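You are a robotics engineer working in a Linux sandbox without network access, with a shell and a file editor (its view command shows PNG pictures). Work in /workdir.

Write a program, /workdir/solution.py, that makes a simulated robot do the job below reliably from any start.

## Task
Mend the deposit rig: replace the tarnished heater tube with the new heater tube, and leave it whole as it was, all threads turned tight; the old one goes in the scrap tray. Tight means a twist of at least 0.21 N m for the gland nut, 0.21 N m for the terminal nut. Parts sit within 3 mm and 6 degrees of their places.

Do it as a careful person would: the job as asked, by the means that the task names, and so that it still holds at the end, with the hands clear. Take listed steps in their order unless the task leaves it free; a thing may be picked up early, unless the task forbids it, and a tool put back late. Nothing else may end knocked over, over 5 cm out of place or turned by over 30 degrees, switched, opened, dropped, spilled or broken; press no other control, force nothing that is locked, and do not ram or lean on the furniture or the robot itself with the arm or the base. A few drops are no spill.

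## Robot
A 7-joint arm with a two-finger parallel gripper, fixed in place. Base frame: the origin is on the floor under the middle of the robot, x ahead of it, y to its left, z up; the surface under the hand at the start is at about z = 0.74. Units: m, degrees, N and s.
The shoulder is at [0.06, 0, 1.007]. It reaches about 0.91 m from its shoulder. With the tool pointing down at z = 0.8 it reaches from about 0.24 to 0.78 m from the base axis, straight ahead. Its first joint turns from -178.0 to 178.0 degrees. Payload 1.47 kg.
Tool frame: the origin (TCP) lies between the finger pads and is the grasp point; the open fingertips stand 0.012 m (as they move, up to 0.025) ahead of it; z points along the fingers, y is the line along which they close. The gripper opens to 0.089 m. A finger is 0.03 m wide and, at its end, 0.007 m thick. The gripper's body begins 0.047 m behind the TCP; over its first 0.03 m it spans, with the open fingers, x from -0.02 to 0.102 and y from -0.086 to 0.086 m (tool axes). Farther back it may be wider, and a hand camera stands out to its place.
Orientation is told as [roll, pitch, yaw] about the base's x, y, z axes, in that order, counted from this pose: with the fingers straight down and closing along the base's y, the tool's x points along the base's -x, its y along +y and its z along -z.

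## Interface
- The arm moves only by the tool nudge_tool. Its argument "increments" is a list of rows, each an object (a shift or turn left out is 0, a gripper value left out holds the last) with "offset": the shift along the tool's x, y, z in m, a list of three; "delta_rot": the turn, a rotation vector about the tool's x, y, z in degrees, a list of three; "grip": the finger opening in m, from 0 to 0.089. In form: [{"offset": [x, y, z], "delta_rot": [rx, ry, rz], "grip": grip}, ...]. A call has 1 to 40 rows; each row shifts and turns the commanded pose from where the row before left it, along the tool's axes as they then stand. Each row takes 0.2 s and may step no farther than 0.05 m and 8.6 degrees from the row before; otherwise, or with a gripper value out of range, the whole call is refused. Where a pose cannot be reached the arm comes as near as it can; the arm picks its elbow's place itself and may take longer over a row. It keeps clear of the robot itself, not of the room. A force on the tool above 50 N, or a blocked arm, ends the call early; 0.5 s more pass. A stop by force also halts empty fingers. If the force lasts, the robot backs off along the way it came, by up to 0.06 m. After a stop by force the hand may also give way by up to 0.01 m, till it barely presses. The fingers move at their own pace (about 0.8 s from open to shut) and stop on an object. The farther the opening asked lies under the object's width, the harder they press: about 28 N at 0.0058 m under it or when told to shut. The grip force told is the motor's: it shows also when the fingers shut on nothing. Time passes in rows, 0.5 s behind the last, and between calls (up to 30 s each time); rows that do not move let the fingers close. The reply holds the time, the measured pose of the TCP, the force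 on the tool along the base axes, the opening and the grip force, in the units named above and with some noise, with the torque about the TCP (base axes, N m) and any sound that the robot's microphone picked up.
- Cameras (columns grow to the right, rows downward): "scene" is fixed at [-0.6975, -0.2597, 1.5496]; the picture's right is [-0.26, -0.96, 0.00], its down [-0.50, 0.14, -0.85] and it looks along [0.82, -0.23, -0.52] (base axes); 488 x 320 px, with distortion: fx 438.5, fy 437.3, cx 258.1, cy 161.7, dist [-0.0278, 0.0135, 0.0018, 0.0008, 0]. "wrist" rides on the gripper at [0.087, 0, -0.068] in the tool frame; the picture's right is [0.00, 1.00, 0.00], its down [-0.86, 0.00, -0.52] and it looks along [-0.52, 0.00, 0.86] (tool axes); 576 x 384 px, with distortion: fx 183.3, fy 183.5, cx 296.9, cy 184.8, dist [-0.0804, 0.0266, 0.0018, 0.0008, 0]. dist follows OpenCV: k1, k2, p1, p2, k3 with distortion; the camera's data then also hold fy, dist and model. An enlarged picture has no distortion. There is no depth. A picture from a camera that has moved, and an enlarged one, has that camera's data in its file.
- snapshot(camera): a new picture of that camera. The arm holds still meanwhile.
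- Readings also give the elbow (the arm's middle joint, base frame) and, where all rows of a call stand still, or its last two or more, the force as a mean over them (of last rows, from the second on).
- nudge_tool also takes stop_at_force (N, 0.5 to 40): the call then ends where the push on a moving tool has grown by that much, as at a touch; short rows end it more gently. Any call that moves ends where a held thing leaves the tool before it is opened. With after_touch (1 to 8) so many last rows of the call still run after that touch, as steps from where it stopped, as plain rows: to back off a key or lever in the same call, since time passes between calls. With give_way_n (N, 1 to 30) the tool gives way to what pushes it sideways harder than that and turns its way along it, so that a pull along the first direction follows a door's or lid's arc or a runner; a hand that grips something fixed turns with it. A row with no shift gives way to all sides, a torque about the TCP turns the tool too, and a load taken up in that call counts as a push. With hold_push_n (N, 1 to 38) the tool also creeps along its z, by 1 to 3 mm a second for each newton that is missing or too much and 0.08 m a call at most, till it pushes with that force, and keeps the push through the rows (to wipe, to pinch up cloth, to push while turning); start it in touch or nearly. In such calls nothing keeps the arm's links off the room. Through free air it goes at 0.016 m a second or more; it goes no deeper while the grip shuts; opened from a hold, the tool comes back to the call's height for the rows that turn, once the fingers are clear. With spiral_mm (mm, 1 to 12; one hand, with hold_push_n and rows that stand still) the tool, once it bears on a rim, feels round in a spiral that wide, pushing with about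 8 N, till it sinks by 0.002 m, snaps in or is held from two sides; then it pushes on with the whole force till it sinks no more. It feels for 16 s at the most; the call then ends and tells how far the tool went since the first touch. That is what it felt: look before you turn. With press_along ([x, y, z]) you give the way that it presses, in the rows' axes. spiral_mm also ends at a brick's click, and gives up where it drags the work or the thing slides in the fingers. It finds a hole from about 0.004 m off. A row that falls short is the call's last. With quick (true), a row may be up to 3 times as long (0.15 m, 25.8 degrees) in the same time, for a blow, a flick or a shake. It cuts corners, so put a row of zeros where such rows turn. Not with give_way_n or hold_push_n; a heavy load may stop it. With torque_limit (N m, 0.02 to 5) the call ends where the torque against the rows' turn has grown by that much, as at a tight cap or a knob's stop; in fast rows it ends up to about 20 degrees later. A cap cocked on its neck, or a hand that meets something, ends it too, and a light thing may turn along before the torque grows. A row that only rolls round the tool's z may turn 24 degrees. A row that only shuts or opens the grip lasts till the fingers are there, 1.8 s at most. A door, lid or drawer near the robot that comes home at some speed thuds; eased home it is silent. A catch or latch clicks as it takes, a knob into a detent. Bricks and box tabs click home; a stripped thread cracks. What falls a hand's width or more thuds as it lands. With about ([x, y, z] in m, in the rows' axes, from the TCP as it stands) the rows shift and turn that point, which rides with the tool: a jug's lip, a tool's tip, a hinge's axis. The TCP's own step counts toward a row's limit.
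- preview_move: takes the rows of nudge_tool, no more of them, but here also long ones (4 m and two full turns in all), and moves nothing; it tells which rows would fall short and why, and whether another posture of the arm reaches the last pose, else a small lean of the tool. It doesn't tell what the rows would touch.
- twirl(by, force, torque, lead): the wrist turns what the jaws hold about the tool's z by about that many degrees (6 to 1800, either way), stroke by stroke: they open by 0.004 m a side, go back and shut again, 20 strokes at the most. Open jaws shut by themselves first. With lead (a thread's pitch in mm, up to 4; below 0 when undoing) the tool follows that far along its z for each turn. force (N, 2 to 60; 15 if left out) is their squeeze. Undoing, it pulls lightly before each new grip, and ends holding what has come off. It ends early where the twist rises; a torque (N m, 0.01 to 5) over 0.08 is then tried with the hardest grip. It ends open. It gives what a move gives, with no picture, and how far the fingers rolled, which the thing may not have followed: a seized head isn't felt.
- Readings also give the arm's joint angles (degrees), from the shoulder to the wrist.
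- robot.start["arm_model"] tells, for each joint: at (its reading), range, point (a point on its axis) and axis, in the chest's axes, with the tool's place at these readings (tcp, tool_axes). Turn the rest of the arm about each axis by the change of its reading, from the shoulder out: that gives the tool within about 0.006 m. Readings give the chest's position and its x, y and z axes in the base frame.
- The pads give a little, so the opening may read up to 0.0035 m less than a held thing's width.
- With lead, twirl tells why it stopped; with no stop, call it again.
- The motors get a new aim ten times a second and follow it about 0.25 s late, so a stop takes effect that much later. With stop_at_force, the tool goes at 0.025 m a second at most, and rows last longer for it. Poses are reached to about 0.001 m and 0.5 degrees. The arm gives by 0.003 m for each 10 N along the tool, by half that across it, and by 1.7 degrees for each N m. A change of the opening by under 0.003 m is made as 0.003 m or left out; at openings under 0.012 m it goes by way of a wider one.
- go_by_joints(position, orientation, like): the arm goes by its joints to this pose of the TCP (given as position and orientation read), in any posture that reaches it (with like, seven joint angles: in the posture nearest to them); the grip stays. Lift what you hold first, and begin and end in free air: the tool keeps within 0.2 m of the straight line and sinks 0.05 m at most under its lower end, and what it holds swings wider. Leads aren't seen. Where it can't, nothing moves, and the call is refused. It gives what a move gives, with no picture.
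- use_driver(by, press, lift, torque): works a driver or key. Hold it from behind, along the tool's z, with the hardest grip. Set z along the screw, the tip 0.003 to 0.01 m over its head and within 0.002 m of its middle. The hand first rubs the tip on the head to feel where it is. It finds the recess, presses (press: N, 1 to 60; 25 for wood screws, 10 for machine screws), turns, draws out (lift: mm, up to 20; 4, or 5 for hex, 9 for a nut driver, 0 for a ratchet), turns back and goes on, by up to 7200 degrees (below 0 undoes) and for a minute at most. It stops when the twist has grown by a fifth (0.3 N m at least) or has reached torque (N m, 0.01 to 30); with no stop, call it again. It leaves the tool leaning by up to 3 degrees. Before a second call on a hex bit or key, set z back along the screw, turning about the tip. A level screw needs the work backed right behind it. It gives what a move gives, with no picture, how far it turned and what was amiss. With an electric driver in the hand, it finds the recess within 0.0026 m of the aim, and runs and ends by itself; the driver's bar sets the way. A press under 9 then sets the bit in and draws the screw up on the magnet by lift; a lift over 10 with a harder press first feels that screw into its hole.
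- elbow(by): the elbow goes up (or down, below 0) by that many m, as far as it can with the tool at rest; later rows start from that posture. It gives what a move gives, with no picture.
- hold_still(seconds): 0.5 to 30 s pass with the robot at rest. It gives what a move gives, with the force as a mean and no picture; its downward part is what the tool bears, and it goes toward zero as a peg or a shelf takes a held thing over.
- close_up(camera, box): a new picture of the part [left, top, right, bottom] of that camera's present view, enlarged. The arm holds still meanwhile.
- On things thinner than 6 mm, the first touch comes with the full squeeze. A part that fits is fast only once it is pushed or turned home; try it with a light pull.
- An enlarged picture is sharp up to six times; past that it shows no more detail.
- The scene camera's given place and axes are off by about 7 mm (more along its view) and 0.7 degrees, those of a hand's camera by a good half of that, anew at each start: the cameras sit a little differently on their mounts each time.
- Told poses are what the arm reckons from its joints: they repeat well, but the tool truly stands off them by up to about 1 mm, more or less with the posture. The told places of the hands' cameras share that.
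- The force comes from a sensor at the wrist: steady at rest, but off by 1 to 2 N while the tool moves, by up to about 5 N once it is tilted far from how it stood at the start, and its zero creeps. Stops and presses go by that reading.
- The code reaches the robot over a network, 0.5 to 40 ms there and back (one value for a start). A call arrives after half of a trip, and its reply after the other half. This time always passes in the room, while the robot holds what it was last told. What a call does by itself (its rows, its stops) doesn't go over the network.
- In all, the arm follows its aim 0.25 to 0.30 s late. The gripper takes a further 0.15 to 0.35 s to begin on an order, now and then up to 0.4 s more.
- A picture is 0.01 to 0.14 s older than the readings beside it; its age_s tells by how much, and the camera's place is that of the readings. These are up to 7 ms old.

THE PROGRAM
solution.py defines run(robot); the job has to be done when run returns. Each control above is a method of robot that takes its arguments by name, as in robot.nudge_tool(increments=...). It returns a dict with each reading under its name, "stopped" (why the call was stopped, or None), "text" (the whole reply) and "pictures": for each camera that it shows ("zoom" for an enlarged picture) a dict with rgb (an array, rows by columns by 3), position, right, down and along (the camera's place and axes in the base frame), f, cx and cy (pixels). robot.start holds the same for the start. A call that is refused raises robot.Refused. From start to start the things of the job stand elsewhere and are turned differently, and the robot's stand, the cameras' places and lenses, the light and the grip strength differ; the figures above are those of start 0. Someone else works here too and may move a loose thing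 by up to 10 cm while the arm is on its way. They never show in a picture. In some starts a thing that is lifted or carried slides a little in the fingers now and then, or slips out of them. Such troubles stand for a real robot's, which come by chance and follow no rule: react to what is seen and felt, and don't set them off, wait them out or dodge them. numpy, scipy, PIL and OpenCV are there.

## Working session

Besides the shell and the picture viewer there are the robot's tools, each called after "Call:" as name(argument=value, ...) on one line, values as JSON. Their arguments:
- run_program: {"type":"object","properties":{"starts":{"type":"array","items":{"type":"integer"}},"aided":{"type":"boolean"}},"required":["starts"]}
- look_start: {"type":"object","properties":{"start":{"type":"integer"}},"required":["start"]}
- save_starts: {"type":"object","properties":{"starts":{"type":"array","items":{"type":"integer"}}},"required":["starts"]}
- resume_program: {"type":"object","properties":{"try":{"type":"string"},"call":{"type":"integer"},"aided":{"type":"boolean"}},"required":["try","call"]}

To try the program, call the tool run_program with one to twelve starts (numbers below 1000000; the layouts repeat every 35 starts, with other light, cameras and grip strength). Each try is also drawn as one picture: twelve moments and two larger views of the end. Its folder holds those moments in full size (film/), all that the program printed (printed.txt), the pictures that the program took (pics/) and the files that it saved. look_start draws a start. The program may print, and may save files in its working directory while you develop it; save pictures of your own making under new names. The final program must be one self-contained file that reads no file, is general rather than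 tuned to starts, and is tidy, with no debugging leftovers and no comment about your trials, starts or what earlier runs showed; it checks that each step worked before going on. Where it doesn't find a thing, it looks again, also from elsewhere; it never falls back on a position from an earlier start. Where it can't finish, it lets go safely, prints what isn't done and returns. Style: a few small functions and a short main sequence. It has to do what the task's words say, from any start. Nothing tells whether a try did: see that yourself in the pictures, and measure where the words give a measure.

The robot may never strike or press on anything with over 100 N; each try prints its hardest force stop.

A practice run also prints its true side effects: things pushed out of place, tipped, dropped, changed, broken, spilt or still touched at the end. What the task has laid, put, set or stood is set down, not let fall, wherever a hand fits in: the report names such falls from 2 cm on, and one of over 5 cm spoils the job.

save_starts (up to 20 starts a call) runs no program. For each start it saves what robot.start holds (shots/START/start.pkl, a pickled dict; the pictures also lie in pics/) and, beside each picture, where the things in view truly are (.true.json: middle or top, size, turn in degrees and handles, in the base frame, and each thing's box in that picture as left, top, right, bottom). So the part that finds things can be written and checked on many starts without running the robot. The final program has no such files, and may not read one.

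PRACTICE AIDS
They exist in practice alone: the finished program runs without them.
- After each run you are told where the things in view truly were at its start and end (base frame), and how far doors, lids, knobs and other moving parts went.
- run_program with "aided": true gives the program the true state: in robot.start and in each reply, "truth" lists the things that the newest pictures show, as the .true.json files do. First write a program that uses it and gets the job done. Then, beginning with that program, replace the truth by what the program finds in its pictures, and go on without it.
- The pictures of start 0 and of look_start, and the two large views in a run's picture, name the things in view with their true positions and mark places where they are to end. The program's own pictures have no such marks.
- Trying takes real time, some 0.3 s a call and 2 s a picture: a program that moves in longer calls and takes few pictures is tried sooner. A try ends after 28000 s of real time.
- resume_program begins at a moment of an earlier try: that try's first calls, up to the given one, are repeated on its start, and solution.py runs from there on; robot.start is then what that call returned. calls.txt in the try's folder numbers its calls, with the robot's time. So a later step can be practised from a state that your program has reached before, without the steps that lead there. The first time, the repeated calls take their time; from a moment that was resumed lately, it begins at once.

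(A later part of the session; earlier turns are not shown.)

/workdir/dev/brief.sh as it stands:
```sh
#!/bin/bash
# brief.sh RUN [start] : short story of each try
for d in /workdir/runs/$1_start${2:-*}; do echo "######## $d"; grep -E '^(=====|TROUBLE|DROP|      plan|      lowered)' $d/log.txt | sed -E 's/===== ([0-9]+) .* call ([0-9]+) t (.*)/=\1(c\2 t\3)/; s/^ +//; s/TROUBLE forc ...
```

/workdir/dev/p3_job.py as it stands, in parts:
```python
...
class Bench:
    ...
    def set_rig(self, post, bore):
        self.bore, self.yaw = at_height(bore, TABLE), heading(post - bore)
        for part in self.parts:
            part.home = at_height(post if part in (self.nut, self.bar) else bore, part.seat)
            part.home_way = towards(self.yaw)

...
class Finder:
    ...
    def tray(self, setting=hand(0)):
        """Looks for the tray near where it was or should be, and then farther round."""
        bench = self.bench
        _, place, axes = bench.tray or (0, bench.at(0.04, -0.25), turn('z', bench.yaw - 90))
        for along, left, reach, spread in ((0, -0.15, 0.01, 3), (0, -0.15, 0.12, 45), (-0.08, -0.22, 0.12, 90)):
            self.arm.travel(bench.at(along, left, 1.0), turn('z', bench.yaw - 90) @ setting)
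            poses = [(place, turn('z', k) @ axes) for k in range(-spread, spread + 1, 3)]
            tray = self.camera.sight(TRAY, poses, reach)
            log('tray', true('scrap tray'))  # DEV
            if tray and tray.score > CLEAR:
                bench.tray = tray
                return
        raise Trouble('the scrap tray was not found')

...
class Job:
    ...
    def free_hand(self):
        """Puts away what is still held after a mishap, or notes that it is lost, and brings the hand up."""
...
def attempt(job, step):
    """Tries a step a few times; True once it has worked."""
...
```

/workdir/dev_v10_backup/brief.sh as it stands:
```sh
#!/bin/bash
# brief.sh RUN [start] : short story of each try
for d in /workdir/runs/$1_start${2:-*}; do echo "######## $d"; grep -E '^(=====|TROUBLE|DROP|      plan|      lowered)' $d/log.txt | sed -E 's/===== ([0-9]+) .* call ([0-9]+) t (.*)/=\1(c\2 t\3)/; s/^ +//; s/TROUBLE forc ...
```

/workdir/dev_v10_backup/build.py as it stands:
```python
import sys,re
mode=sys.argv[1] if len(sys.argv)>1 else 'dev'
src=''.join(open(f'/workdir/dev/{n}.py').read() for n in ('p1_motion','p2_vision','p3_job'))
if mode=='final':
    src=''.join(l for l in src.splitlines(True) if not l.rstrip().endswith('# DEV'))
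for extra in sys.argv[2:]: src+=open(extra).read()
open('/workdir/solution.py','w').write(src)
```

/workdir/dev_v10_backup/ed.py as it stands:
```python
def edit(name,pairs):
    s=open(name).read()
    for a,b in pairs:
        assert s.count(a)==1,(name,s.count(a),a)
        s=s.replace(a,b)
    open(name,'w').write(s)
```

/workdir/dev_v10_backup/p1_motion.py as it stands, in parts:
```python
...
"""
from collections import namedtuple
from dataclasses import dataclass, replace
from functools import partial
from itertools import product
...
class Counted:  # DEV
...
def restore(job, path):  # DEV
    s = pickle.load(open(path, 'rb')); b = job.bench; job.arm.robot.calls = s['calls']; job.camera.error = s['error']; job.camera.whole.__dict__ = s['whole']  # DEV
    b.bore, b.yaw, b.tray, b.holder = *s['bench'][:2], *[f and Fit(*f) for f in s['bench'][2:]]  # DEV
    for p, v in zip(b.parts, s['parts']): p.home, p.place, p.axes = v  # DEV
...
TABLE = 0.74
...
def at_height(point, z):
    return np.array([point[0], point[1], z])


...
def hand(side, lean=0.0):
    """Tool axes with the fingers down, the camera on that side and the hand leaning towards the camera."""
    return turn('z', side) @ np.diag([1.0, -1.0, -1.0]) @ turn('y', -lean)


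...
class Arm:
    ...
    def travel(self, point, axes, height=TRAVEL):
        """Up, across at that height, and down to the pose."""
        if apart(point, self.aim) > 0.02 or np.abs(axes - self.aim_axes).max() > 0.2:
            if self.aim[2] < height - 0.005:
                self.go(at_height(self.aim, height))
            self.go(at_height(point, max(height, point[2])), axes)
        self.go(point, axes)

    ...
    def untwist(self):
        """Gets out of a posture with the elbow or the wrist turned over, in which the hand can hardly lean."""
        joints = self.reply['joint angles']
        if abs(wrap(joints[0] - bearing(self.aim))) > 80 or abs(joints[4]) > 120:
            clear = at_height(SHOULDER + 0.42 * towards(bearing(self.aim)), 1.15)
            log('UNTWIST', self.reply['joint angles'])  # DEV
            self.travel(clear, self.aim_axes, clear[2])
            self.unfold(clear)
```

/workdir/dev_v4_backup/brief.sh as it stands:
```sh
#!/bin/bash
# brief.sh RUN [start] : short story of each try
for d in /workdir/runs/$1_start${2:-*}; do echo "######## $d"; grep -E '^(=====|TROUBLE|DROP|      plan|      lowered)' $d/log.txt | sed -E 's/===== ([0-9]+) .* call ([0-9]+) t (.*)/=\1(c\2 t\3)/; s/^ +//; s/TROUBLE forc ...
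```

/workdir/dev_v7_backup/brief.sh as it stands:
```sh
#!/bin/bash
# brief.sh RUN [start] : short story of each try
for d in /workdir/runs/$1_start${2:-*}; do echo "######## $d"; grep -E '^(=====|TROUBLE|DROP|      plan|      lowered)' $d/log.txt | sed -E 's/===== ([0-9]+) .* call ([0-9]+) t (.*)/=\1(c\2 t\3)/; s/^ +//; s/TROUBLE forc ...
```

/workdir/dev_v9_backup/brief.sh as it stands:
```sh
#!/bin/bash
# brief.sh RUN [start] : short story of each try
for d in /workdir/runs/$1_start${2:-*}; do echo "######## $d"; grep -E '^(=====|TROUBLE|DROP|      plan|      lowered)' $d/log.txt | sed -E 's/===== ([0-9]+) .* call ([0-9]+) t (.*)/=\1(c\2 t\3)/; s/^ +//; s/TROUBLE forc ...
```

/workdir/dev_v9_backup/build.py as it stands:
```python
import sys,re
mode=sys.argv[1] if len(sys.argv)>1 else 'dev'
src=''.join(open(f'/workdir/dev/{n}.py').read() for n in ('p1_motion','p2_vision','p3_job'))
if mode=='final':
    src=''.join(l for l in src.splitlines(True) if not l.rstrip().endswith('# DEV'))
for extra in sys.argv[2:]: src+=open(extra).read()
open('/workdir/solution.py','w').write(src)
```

Call:
run_program(starts=[182,183,184,185,186,187,188,189,190,191,192,193], aided=true)

```text
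start 182: the program ran to its end; ended at 1340 s after 424 calls; force stops 0; side effects: none; picture: runs/042_start182/film.png
truly, at the start (base frame, m): new heater tube middle [0.43, 0.467, 0.824], turned -112.0 degrees; bus bar middle [0.565, 0.27, 0.895], turned 0.0 degrees; gland nut middle [0.51, 0.27, 0.867], turned 0.0 degrees; terminal nut middle [0.565, 0.27, 0.908], turned 0.0 degrees; tarnished heater tube middle [0.51, 0.27, 0.834], turned 0.0 degrees; tray top [0.55, 0.02, 0.744], turned -90.0 degrees; scrap tray middle [0.55, 0.02, 0.751], turned -90.0 degrees
truly, at the end (base frame, m): new heater tube middle [0.51, 0.27, 0.835], turned -163.0 degrees; bus bar middle [0.565, 0.27, 0.895], turned 1.0 degrees; gland nut middle [0.51, 0.27, 0.867], turned -8.0 degrees; terminal nut middle [0.565, 0.27, 0.908], turned -84.0 degrees; tarnished heater tube middle [0.551, 0.019, 0.747], turned 0.0 degrees; tray top [0.55, 0.02, 0.744], turned -90.0 degrees; scrap tray middle [0.55, 0.02, 0.751], turned -90.0 degrees; leaflet middle [0.847, 0.351, 0.873], turned -109.0 degrees; heater tube holder middle [0.439, 0.489, 0.762], turned -112.0 degrees
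Mishap: a move was stopped: stopped in row 8: the held thing left the tool.
Mishap: the gland nut is not in the fingers.
Mishap: a move was stopped: stopped in row 1: the held thing left the tool.
The rig is mended.

start 183: the program ran to its end; ended at 1134 s after 309 calls; force stops 0; side effects: none; picture: runs/042_start183/film.png
truly, at the start (base frame, m): new heater tube middle [0.356, 0.451, 0.824], turned -57.0 degrees; bus bar middle [0.527, 0.484, 0.895], turned 45.0 degrees; gland nut middle [0.488, 0.445, 0.867], turned 45.0 degrees; terminal nut middle [0.527, 0.484, 0.908], turned 45.0 degrees; tarnished heater tube middle [0.488, 0.446, 0.834], turned 45.0 degrees; tray top [0.693, 0.297, 0.744], turned -45.0 degrees
truly, at the end (base frame, m): new heater tube middle [0.488, 0.446, 0.835], turned -67.0 degrees; bus bar middle [0.527, 0.485, 0.895], turned 45.0 degrees; gland nut middle [0.488, 0.445, 0.867], turned 125.0 degrees; terminal nut middle [0.527, 0.484, 0.908], turned -158.0 degrees; tarnished heater tube middle [0.695, 0.297, 0.747], turned 45.0 degrees; tray top [0.693, 0.297, 0.744], turned -45.0 degrees; scrap tray middle [0.693, 0.297, 0.751], turned -45.0 degrees; heater tube holder middle [0.343, 0.471, 0.762], turned -57.0 degrees; leaflet middle [0.768, 0.668, 0.873], turned -38.0 degrees
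The rig is mended.

start 184: the program ran to its end; ended at 1107 s after 310 calls; force stops 0; side effects: none; picture: runs/042_start184/film.png
truly, at the start (base frame, m): new heater tube middle [0.676, 0.057, 0.824], turned -57.0 degrees; bus bar middle [0.565, -0.13, 0.895], turned 0.0 degrees; gland nut middle [0.51, -0.13, 0.867], turned 0.0 degrees; terminal nut middle [0.565, -0.13, 0.908], turned 0.0 degrees; tray top [0.55, -0.38, 0.744], turned -90.0 degrees
truly, at the end (base frame, m): new heater tube middle [0.51, -0.129, 0.835], turned -61.0 degrees; bus bar middle [0.565, -0.13, 0.895], turned 0.0 degrees; gland nut middle [0.51, -0.13, 0.867], turned 93.0 degrees; terminal nut middle [0.565, -0.13, 0.908], turned 30.0 degrees; tarnished heater tube middle [0.55, -0.381, 0.747], turned 0.0 degrees; tray top [0.551, -0.38, 0.744], turned -90.0 degrees; scrap tray middle [0.551, -0.38, 0.751], turned -90.0 degrees; leaflet middle [0.906, -0.139, 0.873], turned -86.0 degrees
The rig is mended.

start 185: the program ran to its end; ended at 1124 s after 311 calls; force stops 0; side effects: none; picture: runs/042_start185/film.png
truly, at the start (base frame, m): new heater tube middle [0.524, -0.311, 0.824], turned -112.0 degrees; bus bar middle [0.52, -0.492, 0.895], turned -45.0 degrees; gland nut middle [0.481, -0.453, 0.867], turned -45.0 degrees; terminal nut middle [0.52, -0.492, 0.908], turned -45.0 degrees; tray top [0.332, -0.658, 0.744], turned -135.0 degrees
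truly, at the end (base frame, m): new heater tube middle [0.481, -0.453, 0.835], turned -125.0 degrees; bus bar middle [0.519, -0.492, 0.895], turned -45.0 degrees; gland nut middle [0.481, -0.453, 0.867], turned 63.0 degrees; terminal nut middle [0.52, -0.492, 0.908], turned -3.0 degrees; tarnished heater tube middle [0.334, -0.658, 0.747], turned -44.0 degrees; tray top [0.332, -0.658, 0.744], turned -135.0 degrees; scrap tray middle [0.332, -0.658, 0.751], turned -135.0 degrees; leaflet middle [0.683, -0.675, 0.873], turned -146.0 degrees; heater tube holder middle [0.533, -0.288, 0.762], turned -112.0 degrees
The rig is mended.

start 186: the program ran to its end; ended at 1165 s after 313 calls; force stops 0; side effects: none; picture: runs/042_start186/film.png
truly, at the start (base frame, m): new heater tube middle [0.618, -0.131, 0.824], turned -61.0 degrees; bus bar middle [0.615, -0.28, 0.895], turned 0.0 degrees; gland nut middle [0.56, -0.28, 0.867], turned 0.0 degrees; terminal nut middle [0.615, -0.28, 0.908], turned 0.0 degrees; tarnished heater tube middle [0.56, -0.28, 0.834], turned 0.0 degrees; tray top [0.6, -0.53, 0.744], turned -90.0 degrees
truly, at the end (base frame, m): new heater tube middle [0.56, -0.28, 0.835], turned -48.0 degrees; bus bar middle [0.615, -0.279, 0.895], turned 0.0 degrees; gland nut middle [0.56, -0.28, 0.867], turned -167.0 degrees; terminal nut middle [0.615, -0.28, 0.908], turned 145.0 degrees; tarnished heater tube middle [0.601, -0.531, 0.747], turned 0.0 degrees; tray top [0.6, -0.53, 0.744], turned -90.0 degrees; scrap tray middle [0.6, -0.53, 0.751], turned -90.0 degrees; leaflet middle [0.862, -0.407, 0.873], turned -82.0 degrees; heater tube holder middle [0.606, -0.11, 0.762], turned -61.0 degrees
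The rig is mended.

start 187: the program ran to its end; ended at 1217 s after 343 calls; force stops 0; side effects: none; picture: runs/042_start187/film.png
truly, at the start (base frame, m): new heater tube middle [0.465, 0.571, 0.824], turned -92.0 degrees; bus bar middle [0.565, 0.37, 0.895], turned 0.0 degrees; gland nut middle [0.51, 0.37, 0.867], turned 0.0 degrees; terminal nut middle [0.565, 0.37, 0.908], turned 0.0 degrees; tray top [0.55, 0.12, 0.744], turned -90.0 degrees
truly, at the end (base frame, m): new heater tube middle [0.51, 0.37, 0.835], turned -150.0 degrees; bus bar middle [0.564, 0.37, 0.895], turned 0.0 degrees; gland nut middle [0.51, 0.37, 0.867], turned 7.0 degrees; terminal nut middle [0.565, 0.37, 0.908], turned -90.0 degrees; tarnished heater tube middle [0.55, 0.119, 0.747], turned 1.0 degrees; tray top [0.55, 0.12, 0.744], turned -90.0 degrees; scrap tray middle [0.55, 0.12, 0.751], turned -90.0 degrees; leaflet middle [0.825, 0.476, 0.873], turned -87.0 degrees; heater tube holder middle [0.465, 0.595, 0.762], turned -92.0 degrees
Mishap: the gland nut is not in the fingers.
The rig is mended.

start 188: the program ran to its end; ended at 1153 s after 312 calls; force stops 0; side effects: none; picture: runs/042_start188/film.png
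truly, at the start (base frame, m): new heater tube middle [0.315, 0.526, 0.824], turned -32.0 degrees; bus bar middle [0.491, 0.52, 0.895], turned 45.0 degrees; gland nut middle [0.453, 0.481, 0.867], turned 45.0 degrees; terminal nut middle [0.491, 0.52, 0.908], turned 45.0 degrees; tarnished heater tube middle [0.453, 0.481, 0.834], turned 45.0 degrees; tray top [0.658, 0.332, 0.744], turned -45.0 degrees
truly, at the end (base frame, m): new heater tube middle [0.452, 0.481, 0.835], turned -52.0 degrees; bus bar middle [0.491, 0.52, 0.895], turned 45.0 degrees; gland nut middle [0.453, 0.481, 0.867], turned 125.0 degrees; terminal nut middle [0.491, 0.52, 0.908], turned 100.0 degrees; tarnished heater tube middle [0.66, 0.333, 0.747], turned 45.0 degrees; tray top [0.658, 0.332, 0.744], turned -45.0 degrees; scrap tray middle [0.658, 0.332, 0.751], turned -45.0 degrees; leaflet middle [0.776, 0.647, 0.873], turned -41.0 degrees; heater tube holder middle [0.294, 0.539, 0.762], turned -32.0 degrees
The rig is mended.

start 189: the program ran to its end; ended at 1135 s after 310 calls; force stops 0; side effects: none; picture: runs/042_start189/film.png
truly, at the start (base frame, m): new heater tube middle [0.578, -0.431, 0.824], turned -131.0 degrees; bus bar middle [0.449, -0.491, 0.895], turned -45.0 degrees; gland nut middle [0.41, -0.453, 0.867], turned -45.0 degrees; terminal nut middle [0.449, -0.491, 0.908], turned -45.0 degrees; tarnished heater tube middle [0.41, -0.453, 0.834], turned -45.0 degrees; tray top [0.262, -0.658, 0.744], turned -135.0 degrees; heater tube holder middle [0.594, -0.413, 0.762], turned -131.0 degrees
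truly, at the end (base frame, m): new heater tube middle [0.41, -0.453, 0.834], turned -138.0 degrees; bus bar middle [0.448, -0.491, 0.895], turned -45.0 degrees; gland nut middle [0.41, -0.453, 0.867], turned -121.0 degrees; terminal nut middle [0.449, -0.491, 0.908], turned 122.0 degrees; tarnished heater tube middle [0.259, -0.654, 0.747], turned -46.0 degrees; tray top [0.261, -0.658, 0.744], turned -135.0 degrees; scrap tray middle [0.261, -0.658, 0.751], turned -135.0 degrees; heater tube holder middle [0.594, -0.413, 0.762], turned -131.0 degrees
The rig is mended.

start 190: the program ran to its end; ended at 1225 s after 316 calls; force stops 0; side effects: none; picture: runs/042_start190/film.png
truly, at the start (base frame, m): new heater tube middle [0.75, 0.093, 0.824], turned -51.0 degrees; bus bar middle [0.615, 0.02, 0.895], turned 0.0 degrees; gland nut middle [0.56, 0.02, 0.867], turned 0.0 degrees; terminal nut middle [0.615, 0.02, 0.908], turned 0.0 degrees; tray top [0.6, -0.23, 0.744], turned -90.0 degrees
truly, at the end (base frame, m): new heater tube middle [0.56, 0.02, 0.835], turned -59.0 degrees; bus bar middle [0.615, 0.021, 0.895], turned 1.0 degrees; gland nut middle [0.56, 0.02, 0.867], turned -50.0 degrees; terminal nut middle [0.615, 0.02, 0.908], turned 56.0 degrees; tarnished heater tube middle [0.602, -0.229, 0.747], turned 0.0 degrees; tray top [0.6, -0.23, 0.744], turned -90.0 degrees; scrap tray middle [0.6, -0.23, 0.751], turned -90.0 degrees; heater tube holder middle [0.735, 0.112, 0.762], turned -51.0 degrees
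The rig is mended.

start 191: the program ran to its end; ended at 1222 s after 341 calls; force stops 0; side effects: none; picture: runs/042_start191/film.png
truly, at the start (base frame, m): new heater tube middle [0.572, -0.103, 0.824], turned -73.0 degrees; bus bar middle [0.565, -0.23, 0.895], turned 0.0 degrees; gland nut middle [0.51, -0.23, 0.867], turned 0.0 degrees; terminal nut middle [0.565, -0.23, 0.908], turned 0.0 degrees; tray top [0.55, -0.48, 0.744], turned -90.0 degrees
truly, at the end (base frame, m): new heater tube middle [0.51, -0.23, 0.835], turned -62.0 degrees; bus bar middle [0.565, -0.23, 0.895], turned 0.0 degrees; gland nut middle [0.51, -0.23, 0.867], turned 150.0 degrees; terminal nut middle [0.565, -0.23, 0.908], turned 18.0 degrees; tarnished heater tube middle [0.544, -0.481, 0.747], turned 0.0 degrees; tray top [0.55, -0.48, 0.744], turned -90.0 degrees; scrap tray middle [0.55, -0.48, 0.751], turned -90.0 degrees; leaflet middle [0.832, -0.236, 0.873], turned -72.0 degrees; heater tube holder middle [0.565, -0.08, 0.762], turned -73.0 degrees
Mishap: the insulator bush is not in the fingers.
The rig is mended.

start 192: the program ran to its end; ended at 1375 s after 627 calls; force stops 0; side effects: ht gland on the floor; picture: runs/042_start192/film.png
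truly, at the start (base frame, m): new heater tube middle [0.574, -0.267, 0.824], turned -174.0 degrees; bus bar middle [0.449, -0.421, 0.895], turned -45.0 degrees; gland nut middle [0.41, -0.382, 0.867], turned -45.0 degrees; terminal nut middle [0.449, -0.421, 0.908], turned -45.0 degrees; tarnished heater tube middle [0.41, -0.382, 0.834], turned -45.0 degrees; tray top [0.262, -0.587, 0.744], turned -135.0 degrees
truly, at the end (base frame, m): new heater tube middle [0.574, -0.267, 0.824], turned -174.0 degrees; insulator bush middle [0.41, -0.382, 0.865], turned -45.0 degrees; bus bar middle [0.142, -0.452, 0.745], turned -45.0 degrees; terminal nut middle [0.34, -0.255, 0.748], turned 71.0 degrees; tarnished heater tube middle [0.41, -0.382, 0.834], turned -45.0 degrees; tray top [0.262, -0.587, 0.744], turned -135.0 degrees; leaflet middle [0.583, -0.633, 0.873], turned -126.0 degrees; heater tube holder middle [0.597, -0.264, 0.762], turned -174.0 degrees; scrap tray middle [0.262, -0.587, 0.751], turned -135.0 degrees
Mishap: a move was stopped: stopped in row 4: the held thing left the tool.
Mishap: the gland nut was not found.
Mishap: the gland nut was not found.
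Mishap: the gland nut was not found.
Mishap: the gland nut was not found.
Mishap: a pose is out of reach.
Mishap: a pose is out of reach.
Mishap: a pose is out of reach.
Mishap: a pose is out of reach.
Mishap: a pose is out of reach.
Not done: take off the gland nut; take off the insulator bush; put the tarnished tube in the scrap tray; fit the new tube; put back the insulator bush; put back the gland nut; put back the bus bar; put back the terminal nut; check that the tarnished tube is still in the tray
Mishap: a pose is out of reach.
Mishap: a pose is out of reach.
Mishap: a pose is out of reach.
Mishap: a pose is out of reach.
Mishap: a pose is out of reach.
Mishap: a pose is out of reach.
Mishap: a pose is out of reach.
Mishap: a pose is out of reach.
Mishap: a pose is out of reach.
Mishap: a pose is out of reach.
Not done: bring the hand clear

start 193: the program ran to its end; ended at 1208 s after 346 calls; force stops 0; side effects: none; picture: runs/042_start193/film.png
truly, at the start (base frame, m): new heater tube middle [0.643, 0.232, 0.824], turned -94.0 degrees; bus bar middle [0.615, 0.02, 0.895], turned 0.0 degrees; gland nut middle [0.56, 0.02, 0.867], turned 0.0 degrees; terminal nut middle [0.615, 0.02, 0.908], turned 0.0 degrees; tray top [0.6, -0.23, 0.744], turned -90.0 degrees
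truly, at the end (base frame, m): new heater tube middle [0.56, 0.02, 0.835], turned -119.0 degrees; bus bar middle [0.616, 0.02, 0.895], turned 0.0 degrees; gland nut middle [0.56, 0.02, 0.867], turned 90.0 degrees; terminal nut middle [0.615, 0.02, 0.908], turned -169.0 degrees; tarnished heater tube middle [0.6, -0.233, 0.747], turned -1.0 degrees; tray top [0.6, -0.23, 0.744], turned -90.0 degrees; scrap tray middle [0.6, -0.23, 0.751], turned -90.0 degrees
Mishap: a move was stopped: stopped in row 2: the held thing left the tool.
Mishap: the insulator bush is not seen in the fingers.
The rig is mended.
```

```bash
cd /workdir && awk '/===== 3/,0' runs/042_start192/log.txt | grep -m1 -B6 -A6 "left the tool" | cut -c1-220; echo ....; grep -m1 -B14 -A12 "TROUBLE a pose" runs/042_start192/log.txt | cut -c1-330
```

```text
   .  t 447.6 [0.4108, -0.381, 0.8936] [0.4, -0.3, -105.0] F [-0.7, -0.1, 0.2] T [-0.01, -0.1, -0.01] w 0.0456 0.1 q [-42, 13, -6, 113, 2, 53, -124]  fingers rolled: -600.0 | strokes: 5
   .  t 448.3 [0.4107, -0.3812, 0.8936] [0.0, 0.1, -105.0] F [-0.5, -0.4, 0.2] T [0.04, -0.08, 0.0] w 0.0456 0.1 q [-42, 14, -6, 113, 2, 54, -124]  
   .  t 494.3 [0.4105, -0.3804, 0.9002] [0.2, -0.1, -74.9] F [-1.1, 0.3, -1.3] T [-0.06, -0.16, 0.0] w 0.0296 27.8 q [-43, 13, -5, 112, 2, 55, -154] STOP it has come off its thread and is still held fingers rolled: -570.
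   .  t 497.4 [0.4106, -0.3805, 0.964] [0.3, -0.1, -74.9] F [-0.6, -0.1, -1.1] T [0.0, -0.1, -0.01] w 0.0296 27.8 q [-43, 9, -5, 106, 1, 64, -153]  
      plan 14 9 uv [-0.14, -0.1] side 105 lean 0 top 1 
   .  t 500.7 [0.241, -0.3527, 0.966] [0.0, 0.0, -120.0] F [-0.8, -0.1, -0.9] T [0.01, -0.12, 0.0] w 0.0296 27.9 q [-50, -14, -12, 132, -3, 62, -120]  
   .  t 501.8 [0.2416, -0.3524, 0.925] [-0.1, 0.0, -120.0] F [-0.5, 0.2, 0.3] T [-0.05, -0.09, 0.0] w 0.0 21.5 q [-49, -11, -13, 136, -3, 55, -120] STOP stopped in row 4: the held thing left the tool heard: thud
TROUBLE a move was stopped: stopped in row 4: the held thing left the tool
   .  t 502.8 [0.2416, -0.3523, 0.9251] [0.0, 0.0, -119.9] F [-0.7, 0.1, 0.4] T [-0.03, -0.11, 0.0] w 0.0 22.3 q [-49, -11, -13, 136, -3, 55, -120]  heard: thud, thud, thud, thud
   .  t 503.9 [0.2416, -0.3524, 0.9251] [0.0, 0.0, -120.0] F [-0.8, 0.1, 0.4] T [-0.03, -0.13, 0.0] w 0.0 22.0 q [-49, -11, -13, 136, -3, 55, -120]  
   .  t 505.2 [0.2416, -0.3524, 0.9251] [0.0, 0.0, -119.9] F [-1.1, -0.2, 0.5] T [0.01, -0.16, 0.0] w 0.016 0.1 q [-49, -11, -13, 136, -3, 55, -120]  
   .  t 506.2 [0.241, -0.3521, 0.985] [0.0, 0.0, -119.9] F [-0.6, -0.2, 0.0] T [0.01, -0.08, 0.0] w 0.016 0.0 q [-49, -15, -13, 129, -4, 66, -120]  
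   .  t 509.6 [0.241, -0.3523, 0.985] [-0.1, -0.1, 135.2] F [-0.9, 0.2, 0.3] T [-0.05, -0.13, 0.0] w 0.016 0.1 q [-58, -15, -4, 129, -1, 66, -17]  
....
   .  t 1291.0 [0.2204, -0.6147, 1.0013] [0.1, 0.2, -134.9] F [-0.5, -0.6, 0.1] T [0.08, -0.09, 0.02] w 0.0598 0.1 q [-110, 53, 71, 60, -49, 94, -99]  
   .  t 1291.7 [0.2205, -0.6147, 1.0011] [0.1, 0.1, -134.9] F [-0.5, -0.5, 0.3] T [0.07, -0.08, 0.02] w 0.0598 0.1 q [-110, 53, 71, 60, -49, 94, -99]  
   .  t 1292.7 [0.2206, -0.6147, 1.0011] [0.1, 0.1, -134.9] F [-0.3, -0.3, 0.1] T [0.04, -0.05, 0.02] w 0.0598 0.1 q [-110, 53, 71, 60, -49, 94, -99]  
   hints 124 [] [[1.355, 0.102, 0.015], [-0.004, 0.034], 53.0, 90]
   .  t 1298.0 [0.5099, -0.1684, 1.0005] [0.0, 0.2, 45.1] F [-0.6, -0.8, 0.0] T [0.12, -0.09, 0.03] w 0.0598 0.0 q [-131, -3, 110, 110, 2, 69, 112]  
   .  t 1298.7 [0.5094, -0.1689, 1.0005] [0.0, 0.1, 45.2] F [-0.5, -0.6, -0.2] T [0.08, -0.08, 0.02] w 0.0598 0.0 q [-131, -2, 110, 110, 2, 69, 112]  
   .  t 1299.7 [0.5094, -0.1689, 1.0005] [0.0, 0.1, 45.2] F [-0.5, -0.7, 0.0] T [0.09, -0.09, 0.02] w 0.0598 0.1 q [-131, -2, 110, 110, 2, 69, 112]  
   hints 125 [] [[1.355, 0.102, 0.015], [-0.004, 0.034], 53.0, 90]
   .  t 1304.9 [0.5094, -0.1693, 1.001] [0.0, 0.2, -134.7] F [-0.5, -0.6, 0.1] T [0.09, -0.08, 0.01] w 0.0598 0.0 q [-138, -2, 116, 110, 2, 69, -68]  
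   .  t 1305.7 [0.5095, -0.1692, 1.0009] [0.0, 0.2, -134.8] F [-0.5, -0.7, 0.1] T [0.09, -0.07, 0.02] w 0.0598 0.1 q [-138, -2, 116, 110, 2, 69, -67]  
   .  t 1306.7 [0.5095, -0.1692, 1.0009] [0.0, 0.2, -134.9] F [-0.6, -0.6, 0.2] T [0.08, -0.1, 0.01] w 0.0598 0.0 q [-138, -2, 116, 110, 2, 69, -67]  
   hints 126 [] [[1.355, 0.102, 0.015], [-0.004, 0.034], 53.0, 90]
   .  t 1311.7 [0.4708, -0.4166, 1.0007] [0.1, 0.1, 59.3] F [-0.4, -0.6, -0.4] T [0.1, -0.08, 0.02] w 0.0598 0.2 q [-175, -56, 91, 79, 56, 95, 45]  out of reach, approached as far as the arm can: row 22 (row 22: joint 1 at its end (1 is at the shoulder); short by 0.01 m and 6.0 degrees)
   .  t 1311.7 [0.4708, -0.4166, 1.0007] [0.1, 0.1, 59.3] F [-0.4, -0.6, -0.4] T [0.1, -0.08, 0.02] w 0.0598 0.2 q [-175, -56, 91, 79, 56, 95, 45]  out of reach, approached as far as the arm can: row 22 (row 22: joint 1 at its end (1 is at the shoulder); short by 0.01 m and 6.0 degrees)
TROUBLE a pose is out of reach
   .  t 1312.9 [0.4707, -0.4165, 1.0009] [0.2, 0.1, 59.3] F [-0.5, -0.7, -0.2] T [0.1, -0.08, 0.02] w 0.0598 0.1 q [-175, -55, 91, 79, 56, 95, 45]  
   .  t 1314.0 [0.4707, -0.4165, 1.0008] [0.2, 0.1, 59.3] F [-0.5, -0.8, -0.2] T [0.11, -0.08, 0.02] w 0.0598 0.0 q [-175, -55, 91, 79, 56, 95, 45]  
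   .  t 1314.7 [0.4707, -0.4165, 1.0008] [0.2, 0.1, 59.3] F [-0.6, -0.9, 0.0] T [0.13, -0.1, 0.02] w 0.0598 0.1 q [-175, -55, 91, 79, 56, 95, 45]  
   .  t 1315.5 [0.4707, -0.4165, 1.0008] [0.2, 0.1, 59.3] F [-0.5, -0.6, -0.2] T [0.09, -0.08, 0.02] w 0.0598 0.1 q [-175, -55, 91, 79, 56, 95, 45]  
UNTWIST [-175.4, -55.4, 91.4, 78.7, 55.5, 95.4, 45.3]
   .  t 1316.2 [0.4709, -0.4159, 1.0045] [0.2, 0.0, 59.3] F [-0.6, -0.6, -0.1] T [0.09, -0.1, 0.02] w 0.0598 0.0 q [-176, -55, 91, 78, 55, 96, 46]  out of reach, approached as far as the arm can: row 1 (row 1: joint 1 at its end (1 is at the shoulder); short by 0.026 m and 0.0 degrees)
   .  t 1316.2 [0.4709, -0.4159, 1.0045] [0.2, 0.0, 59.3] F [-0.6, -0.6, -0.1] T [0.09, -0.1, 0.02] w 0.0598 0.0 q [-176, -55, 91, 78, 55, 96, 46]  out of reach, approached as far as the arm can: row 1 (row 1: joint 1 at its end (1 is at the shoulder); short by 0.026 m and 0.0 degrees)
TROUBLE a pose is out of reach
   .  t 1317.4 [0.4709, -0.4159, 1.0044] [0.2, 0.0, 59.3] F [-0.6, -0.7, -0.1] T [0.1, -0.09, 0.02] w 0.0598 0.0 q [-176, -55, 91, 78, 55, 96, 46]  
   .  t 1318.4 [0.4709, -0.4159, 1.0044] [0.2, 0.0, 59.3] F [-0.6, -0.9, -0.2] T [0.12, -0.09, 0.02] w 0.0598 0.2 q [-176, -55, 91, 78, 55, 96, 46]  
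   .  t 1319.2 [0.4709, -0.4159, 1.0044] [0.2, 0.0, 59.4] F [-0.4, -0.7, -0.3] T [0.1, -0.06, 0.02] w 0.0598 0.1 q [-176, -55, 91, 78, 55, 96, 46]  
   .  t 1320.0 [0.4709, -0.416, 1.0044] [0.2, 0.0, 59.3] F [-0.4, -0.7, -0.1] T [0.1, -0.07, 0.02] w 0.0598 0.0 q [-176, -55, 91, 78, 55, 96, 46]  
```

```bash
cd /workdir && dev/brief.sh 036 178 | cut -c1-900; awk '/===== 8/,/===== 10/' runs/036_start178/log.txt | grep -E "^(TROUBLE|DROP|   seen|      (plan|lowered|hold))|heard" | cut -c1-240; dev/brief.sh 042 193 | cut -c1-900; dev/brief.sh 042 182 | cut -c1-1200
```

```text
######## /workdir/runs/036_start178
=2(c65 t305.8);plan 4 4 uv [-0.14, -0.24] side 0 lean 0 top 1 ;DROP bus bar foot off home [-0.0082, -0.0108, 0.0406];
=4(c125 t528.7);DROP insulator bush foot off home [-0.0002, 0.0003, 0.0363];plan 8 8 uv [-0.14, -0.17] side 0 lean 0 top 1 ;low 0.7404
=5(c160 t582.7);DROP tarnished tube foot off home [-0.0057, -0.0231, 0.17];plan 188 181 uv [0.056, 0.086] side 77 lean 8 top 0 ;low 0.7617;TROUBLE the tarnished tube is not in the tray;plan 174 161 uv [0.035, -0.197] side 88 lean 0 top 0 ;low 0.7475
=8(c326 t856.2);plan 0 0 uv [-0.141, -0.1] side -1 lean 0 top 1 ready;DROP gland nut foot off home [-0.0108, -0.0077, 0.078];plan 183 157 uv [-0.087, -0.03] side -136 lean 8 top -1 ;plan 16 14 uv [-0.147, -0.093] side -46 lean -62 top 0 ;low 0.7641;plan 13 11 uv [-0.145, -0.1] side -43 lean 17 top 0 ready;TROUBLE a move was stopped: stopped in row 8: the held thing left the tool;plan 0 0 uv [-0.228, -0.005] side -1 lean 0 top 1 ready;low 0.8593
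=9(c455 t1194.7);plan 3 0 uv [0.117, -0.089] side 52 lean 0 top 1 ready;DROP bus bar foot off home [0.0, 0.0, 0.043];plan 1 0 uv [0.129, 0.122] side 20 lean 0 top 1 ready;low 0.8903
=10(c516 t1323.0);plan 3 0 uv [-0.14, 0.043] side 59 lean 0 top 1 ready;DROP terminal nut foot off home [0.0, 0.0, 0.033];low 0.9079
The rig is mended.
   seen gland nut [0.4698, -0.0321, 0.7397] [[0.471, -0.032, 0.753], [0.74, 0.765], -71.0, 0]
      plan 0 0 uv [-0.141, -0.1] side -1 lean 0 top 1 ready
DROP gland nut foot off home [-0.0108, -0.0077, 0.078]
TROUBLE forced drop
   seen gland nut None [[0.47, -0.033, 0.946], [0.933, 0.958], -72.0, 0]
   seen gland nut None [[0.47, -0.033, 0.946], [0.933, 0.958], -72.0, 0]
   seen gland nut None [[0.47, -0.033, 0.946], [0.933, 0.958], -72.0, 0]
   seen gland nut None [[0.47, -0.033, 0.946], [0.933, 0.958], -72.0, 0]
   seen gland nut [0.5324, 0.0493, 0.7648] [[0.47, -0.033, 0.946], [0.933, 0.958], -72.0, 0]
      plan 183 157 uv [-0.087, -0.03] side -136 lean 8 top -1 
      plan 16 14 uv [-0.147, -0.093] side -46 lean -62 top 0 
      lowered gland nut [0.4608, -0.0248, 0.7641]
   seen gland nut [0.4511, -0.0189, 0.7543] [[0.461, -0.027, 0.755], [0.737, 0.773], 48.0, 90]
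   seen gland nut [0.4511, -0.0183, 0.7539] [[0.461, -0.027, 0.755], [0.737, 0.773], 48.0, 90]
      plan 13 11 uv [-0.145, -0.1] side -43 lean 17 top 0 ready
   .  t 989.6 [0.5066, -0.0045, 0.9588] [-0.1, 10.9, 169.5] F [0.3, -0.1, 0.8] T [0.0, 0.07, 0.0] w 0.0 21.4 q [49, -16, -46, 133, -19, 49, 25] STOP stopped in row 8: the held thing left the tool heard: thud
   .  t 989.6 [0.5066, -0.0045, 0.9588] [-0.1, 10.9, 169.5] F [0.3, -0.1, 0.8] T [0.0, 0.07, 0.0] w 0.0 21.4 q [49, -16, -46, 133, -19, 49, 25] STOP stopped in row 8: the held thing left the tool heard: thud
TROUBLE a move was stopped: stopped in row 8: the held thing left the tool
   seen gland nut None [[0.382, 0.063, 0.753], [0.74, 0.765], 50.0, 0]
   seen gland nut None [[0.382, 0.063, 0.753], [0.74, 0.765], 50.0, 0]
   seen gland nut None [[0.382, 0.063, 0.753], [0.74, 0.765], 50.0, 0]
   seen gland nut [0.3806, 0.062, 0.7397] [[0.382, 0.063, 0.753], [0.74, 0.765], 50.0, 0]
      plan 0 0 uv [-0.228, -0.005] side -1 lean 0 top 1 ready
      hold 70 gland nut 0.8266 was [0.0954, -0.0, 27.4235] is [-0.4602, -0.0598, 27.9489] z [0.0039, 0.003, -1.0] [0.608, 0.0698, 0.9327] [[0.61, 0.07, 0.947], [0.934, 0.96], 50.0, 0]
      lowered gland nut [0.6087, 0.0706, 0.8593]
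   seen gland nut [0.6089, 0.0703, 0.8606] [[0.61, 0.07, 0.873], [0.861, 0.886], 48.0, 0]
   seen gland nut [0.6089, 0.0703, 0.8546] [[0.61, 0.07, 0.867], [0.855, 0.88], 47.0, 0]
   seen bus bar [0.7275, -0.0181, 0.7399] [[0.728, -0.018, 0.745], [0.74, 0.75], 53.0, 0]
      plan 3 0 uv [0.117, -0.089] side 52 lean 0 top 1 ready
DROP bus bar foot off home [0.0, 0.0, 0.043]
TROUBLE forced drop
   seen bus bar None [[0.738, 0.195, 0.745], [0.74, 0.75], 21.0, 180]
   seen bus bar None [[0.738, 0.195, 0.745], [0.74, 0.75], 21.0, 180]
   seen bus bar None [[0.738, 0.195, 0.745], [0.74, 0.75], 21.0, 180]
   seen bus bar None [[0.738, 0.195, 0.745], [0.74, 0.75], 21.0, 180]
   seen bus bar [0.7368, 0.1939, 0.74] [[0.738, 0.195, 0.745], [0.74, 0.75], 21.0, 180]
      plan 1 0 uv [0.129, 0.122] side 20 lean 0 top 1 ready
      hold 81 bus bar 0.8095 was [-0.5678, -0.0, 26.3756] is [0.0425, -0.0701, 25.8155] z [0.0085, -0.0005, -1.0] [0.6651, 0.0701, 0.9332] [[0.666, 0.07, 0.938], [0.933, 0.943], 1.0, 180]
      lowered bus bar [0.665, 0.0705, 0.8903]
   seen bus bar [0.6652, 0.0703, 0.8907] [[0.666, 0.07, 0.895], [0.89, 0.9], 1.0, 180]
######## /workdir/runs/042_start193
=1(c44 t79.8);plan 15 9 uv [-0.14, 0.04] side 121 lean 0 top 1 ;TROUBLE a move was stopped: stopped in row 2: the held thing left the tool
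=7(c185 t657.2);plan 0 0 uv [-0.139, -0.17] side 0 lean 0 top 1 ready;TROUBLE the insulator bush is not seen in the fingers;plan 11 11 uv [-0.199, -0.135] side 0 lean 0 top 1 ;low 0.7335;plan 1 0 uv [-0.198, -0.132] side -15 lean 0 top 1 ready;low 0.8633;low 0.8607
The rig is mended.
######## /workdir/runs/042_start182
=8(c202 t672.9);plan 0 0 uv [-0.14, -0.098] side 0 lean 0 top 1 ready;TROUBLE a move was stopped: stopped in row 8: the held thing left the tool;plan 18 11 uv [-0.16, -0.082] side 142 lean 17 top 0 ready;TROUBLE the gland nut is not in the fingers;plan 150 150 uv [-0.104, -0.166] side 3 lean 0 top 0 ;plan 7 7 uv [-0.141, -0.065] side 3 lean 0 top 0 ;low 0.7542;plan 15 11 uv [-0.128, -0.057] side 92 lean 17 top 0 ready;TROUBLE a move was stopped: stopped in row 1: the held thing left the tool;plan 0 0 uv [-0.131, -0.117] side 0 lean 0 top 1 ready;low 0.8609
The rig is mended.
```

```bash
cd /workdir && awk '/===== 7/,/lowered/' runs/042_start193/log.txt | cut -c1-200 | tail -22; grep -c "not seen in the fingers" runs/0{26,27,28,29,30,32,33,35,36,42}_start*/printed.txt | grep -v ":0"; grep -h "not seen in the fingers" runs/0{26,27,28,29,30,32,33,35,36,42}_start*/printed.txt | sort | uniq -c
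```

```text
   .  t 661.7 [0.4191, -0.1495, 0.9847] [0.0, 0.1, 179.9] F [0.0, 0.0, 0.0] T [0.0, 0.0, 0.02] w 0.018 0.0 q [-28, -16, 4, 131, 1, 65, -24]  
      sight 28 0.7362 0.9079 [0.42, -0.1495, 0.7399] z [-0.0088, 0.0004, 1.0] yaw 0.0718
   seen insulator bush [0.42, -0.1495, 0.7399] [[0.419, -0.149, 0.748], [0.74, 0.757], 1.0, 0]
      plan 0 0 uv [-0.139, -0.17] side 0 lean 0 top 1 ready
   .  t 666.3 [0.4191, -0.1495, 0.9847] [0.0, 0.1, 179.9] F [-0.1, 0.0, 0.0] T [0.01, 0.0, 0.02] w 0.0308 0.2 q [-28, -16, 4, 131, 1, 65, -24]  
   .  t 667.3 [0.4206, -0.1492, 0.9445] [0.0, 0.0, 179.9] F [0.0, 0.0, 0.2] T [0.0, 0.01, 0.04] w 0.0308 0.0 q [-27, -14, 5, 135, 1, 58, -23]  
   .  t 674.9 [0.4204, -0.1493, 0.7694] [0.0, 0.0, 179.9] F [0.1, 0.1, 0.3] T [-0.02, 0.01, 0.02] w 0.0308 0.0 q [-26, 8, 4, 146, -1, 26, -22]  
   .  t 676.3 [0.4207, -0.1491, 0.7701] [0.0, 0.1, 179.9] F [0.0, -0.1, 0.7] T [0.02, -0.02, 0.02] w 0.0148 28.1 q [-26, 8, 4, 146, -1, 26, -22]  
   .  t 677.6 [0.421, -0.1494, 0.7902] [0.0, 0.1, 179.9] F [-0.1, 0.1, 0.2] T [-0.01, -0.01, 0.02] w 0.0148 27.8 q [-26, 5, 4, 145, -1, 30, -22]  
   .  t 680.8 [0.4204, -0.1498, 0.9638] [0.0, 0.0, 179.9] F [0.0, -0.2, 0.0] T [0.02, 0.02, 0.0] w 0.0144 18.4 q [-29, -15, 6, 133, 2, 62, -24]  
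   .  t 684.6 [0.5618, 0.0201, 0.9641] [-0.2, -0.4, 179.9] F [-0.1, -0.1, 0.3] T [0.02, -0.01, 0.02] w 0.0128 25.5 q [-17, 7, 20, 109, -2, 64, 4]  
   .  t 685.4 [0.5614, 0.0202, 0.964] [-0.2, -0.4, 179.9] F [-0.1, 0.0, 0.2] T [-0.01, -0.01, 0.02] w 0.0128 25.7 q [-17, 7, 20, 109, -2, 64, 4]  
   .  t 686.4 [0.5614, 0.0202, 0.964] [-0.2, -0.4, 179.9] F [0.0, -0.1, 0.1] T [0.01, 0.0, 0.02] w 0.0128 25.1 q [-17, 7, 20, 109, -2, 64, 4]  
      hold 29 insulator bush 0.2269 was [-0.7175, 0.0, 30.1851] is [-14.6007, -0.0128, 35.5645] z [0.0482, -0.0007, -0.9988] [0.5465, 0.0203, 0.9285] [[0.56, 0.02, 0.981], [0.972, 0.989], 15.0, 1]
TROUBLE the insulator bush is not seen in the fingers
   .  t 689.6 [0.5614, 0.0201, 0.964] [-0.2, -0.4, 179.9] F [0.0, 0.0, 0.2] T [-0.01, 0.0, 0.03] w 0.0128 25.5 q [-17, 7, 20, 109, -2, 64, 4]  
   .  t 690.6 [0.5614, 0.0201, 0.964] [-0.2, -0.4, 179.9] F [-0.2, 0.0, 0.1] T [-0.01, -0.03, 0.02] w 0.0128 25.5 q [-17, 7, 20, 109, -2, 64, 4]  
      plan 11 11 uv [-0.199, -0.135] side 0 lean 0 top 1 
   .  t 695.0 [0.361, -0.1145, 0.9641] [-0.2, -0.4, 179.9] F [0.3, 0.1, 0.0] T [-0.01, 0.05, 0.02] w 0.0128 24.8 q [-27, -29, 5, 144, 3, 65, -23]  
   .  t 697.9 [0.3611, -0.1142, 0.8056] [0.0, -0.1, 179.9] F [-0.2, 0.1, 0.3] T [-0.01, -0.03, 0.02] w 0.0128 25.6 q [-26, -10, 6, 158, 2, 31, -22]  
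   .  t 701.8 [0.3611, -0.1141, 0.7637] [0.0, 0.0, 179.9] F [0.0, -0.1, 0.4] T [0.0, 0.0, 0.02] w 0.0128 25.4 q [-26, -1, 6, 159, 0, 22, -21] STOP stopped in row 17: the force on the tool changed by a
      lowered insulator bush [0.3604, -0.1141, 0.7335]
runs/032_start110/printed.txt:1
runs/035_start148/printed.txt:1
runs/042_start193/printed.txt:1
      3 Mishap: the insulator bush is not seen in the fingers.
```

```bash
cd /workdir/dev && python - <<'E'
from ed import edit
edit('p1_motion.py',[
('''from collections import namedtuple
''','''from collections import namedtuple
from contextlib import suppress
'''),
('''            self.travel(clear, self.aim_axes, clear[2])
''','''            with suppress(Trouble):
                self.travel(clear, self.aim_axes, clear[2])
'''),
])
edit('p3_job.py',[
('''        bench = self.bench
        self.arm.travel(at_height(spot, 1.0), hand(bench.yaw + side))
''','''        bench = self.bench
        self.arm.untwist()
        self.arm.travel(at_height(spot, 1.0), hand(bench.yaw + side))
'''),
])
E
cat > x_r1.py <<'E'


TRIES = 5
def run(robot):
    robot = Counted(robot); job = Job(robot); b = job.bench
    restore(job, '/workdir/runs/042_start192/state3.pkl')
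    b.set_rig(b.nut.home, b.gland.home)
    b.gland.place = at_height(job.arm.tcp, TABLE)
    job.free_hand()
    attempt(job, partial(job.take_off, b.gland))
    job.free_hand()
E
python build.py dev x_r1.py; grep -n "502.8 s" ../runs/042_start192/calls.txt
```

```text
98:98 502.8 s hold_still
```

Call:
resume_program(try="042_start192", call=98, aided=true)

```text
start 192: the program ran to its end; ended at 1356 s after 475 calls; force stops 0; side effects: ht gland on the floor; picture: runs/043_start192/film.png
truly, at the start (base frame, m): new heater tube middle [0.574, -0.267, 0.824], turned -174.0 degrees; bus bar middle [0.449, -0.421, 0.895], turned -45.0 degrees; gland nut middle [0.41, -0.382, 0.867], turned -45.0 degrees; terminal nut middle [0.449, -0.421, 0.908], turned -45.0 degrees; tarnished heater tube middle [0.41, -0.382, 0.834], turned -45.0 degrees; tray top [0.262, -0.587, 0.744], turned -135.0 degrees
truly, at the end (base frame, m): insulator bush middle [0.41, -0.382, 0.865], turned -45.0 degrees; bus bar middle [0.142, -0.452, 0.745], turned -45.0 degrees; terminal nut middle [0.34, -0.255, 0.748], turned 71.0 degrees; tarnished heater tube middle [0.41, -0.382, 0.834], turned -45.0 degrees; tray top [0.262, -0.587, 0.744], turned -135.0 degrees; scrap tray middle [0.262, -0.587, 0.751], turned -135.0 degrees; heater tube holder middle [0.597, -0.264, 0.762], turned -174.0 degrees; leaflet middle [0.583, -0.633, 0.873], turned -126.0 degrees
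Mishap: the gland nut was not found.
Mishap: the gland nut was not found.
Mishap: the gland nut was not found.
Mishap: the gland nut was not found.
Mishap: the gland nut was not found.
```

```bash
cd /workdir && grep -A4 -E "^UNTWIST" runs/043_start192/log.txt | cut -c1-190; grep TROUBLE runs/043_start192/log.txt
```

```text
TROUBLE the gland nut was not found
TROUBLE the gland nut was not found
TROUBLE the gland nut was not found
TROUBLE the gland nut was not found
TROUBLE the gland nut was not found
```

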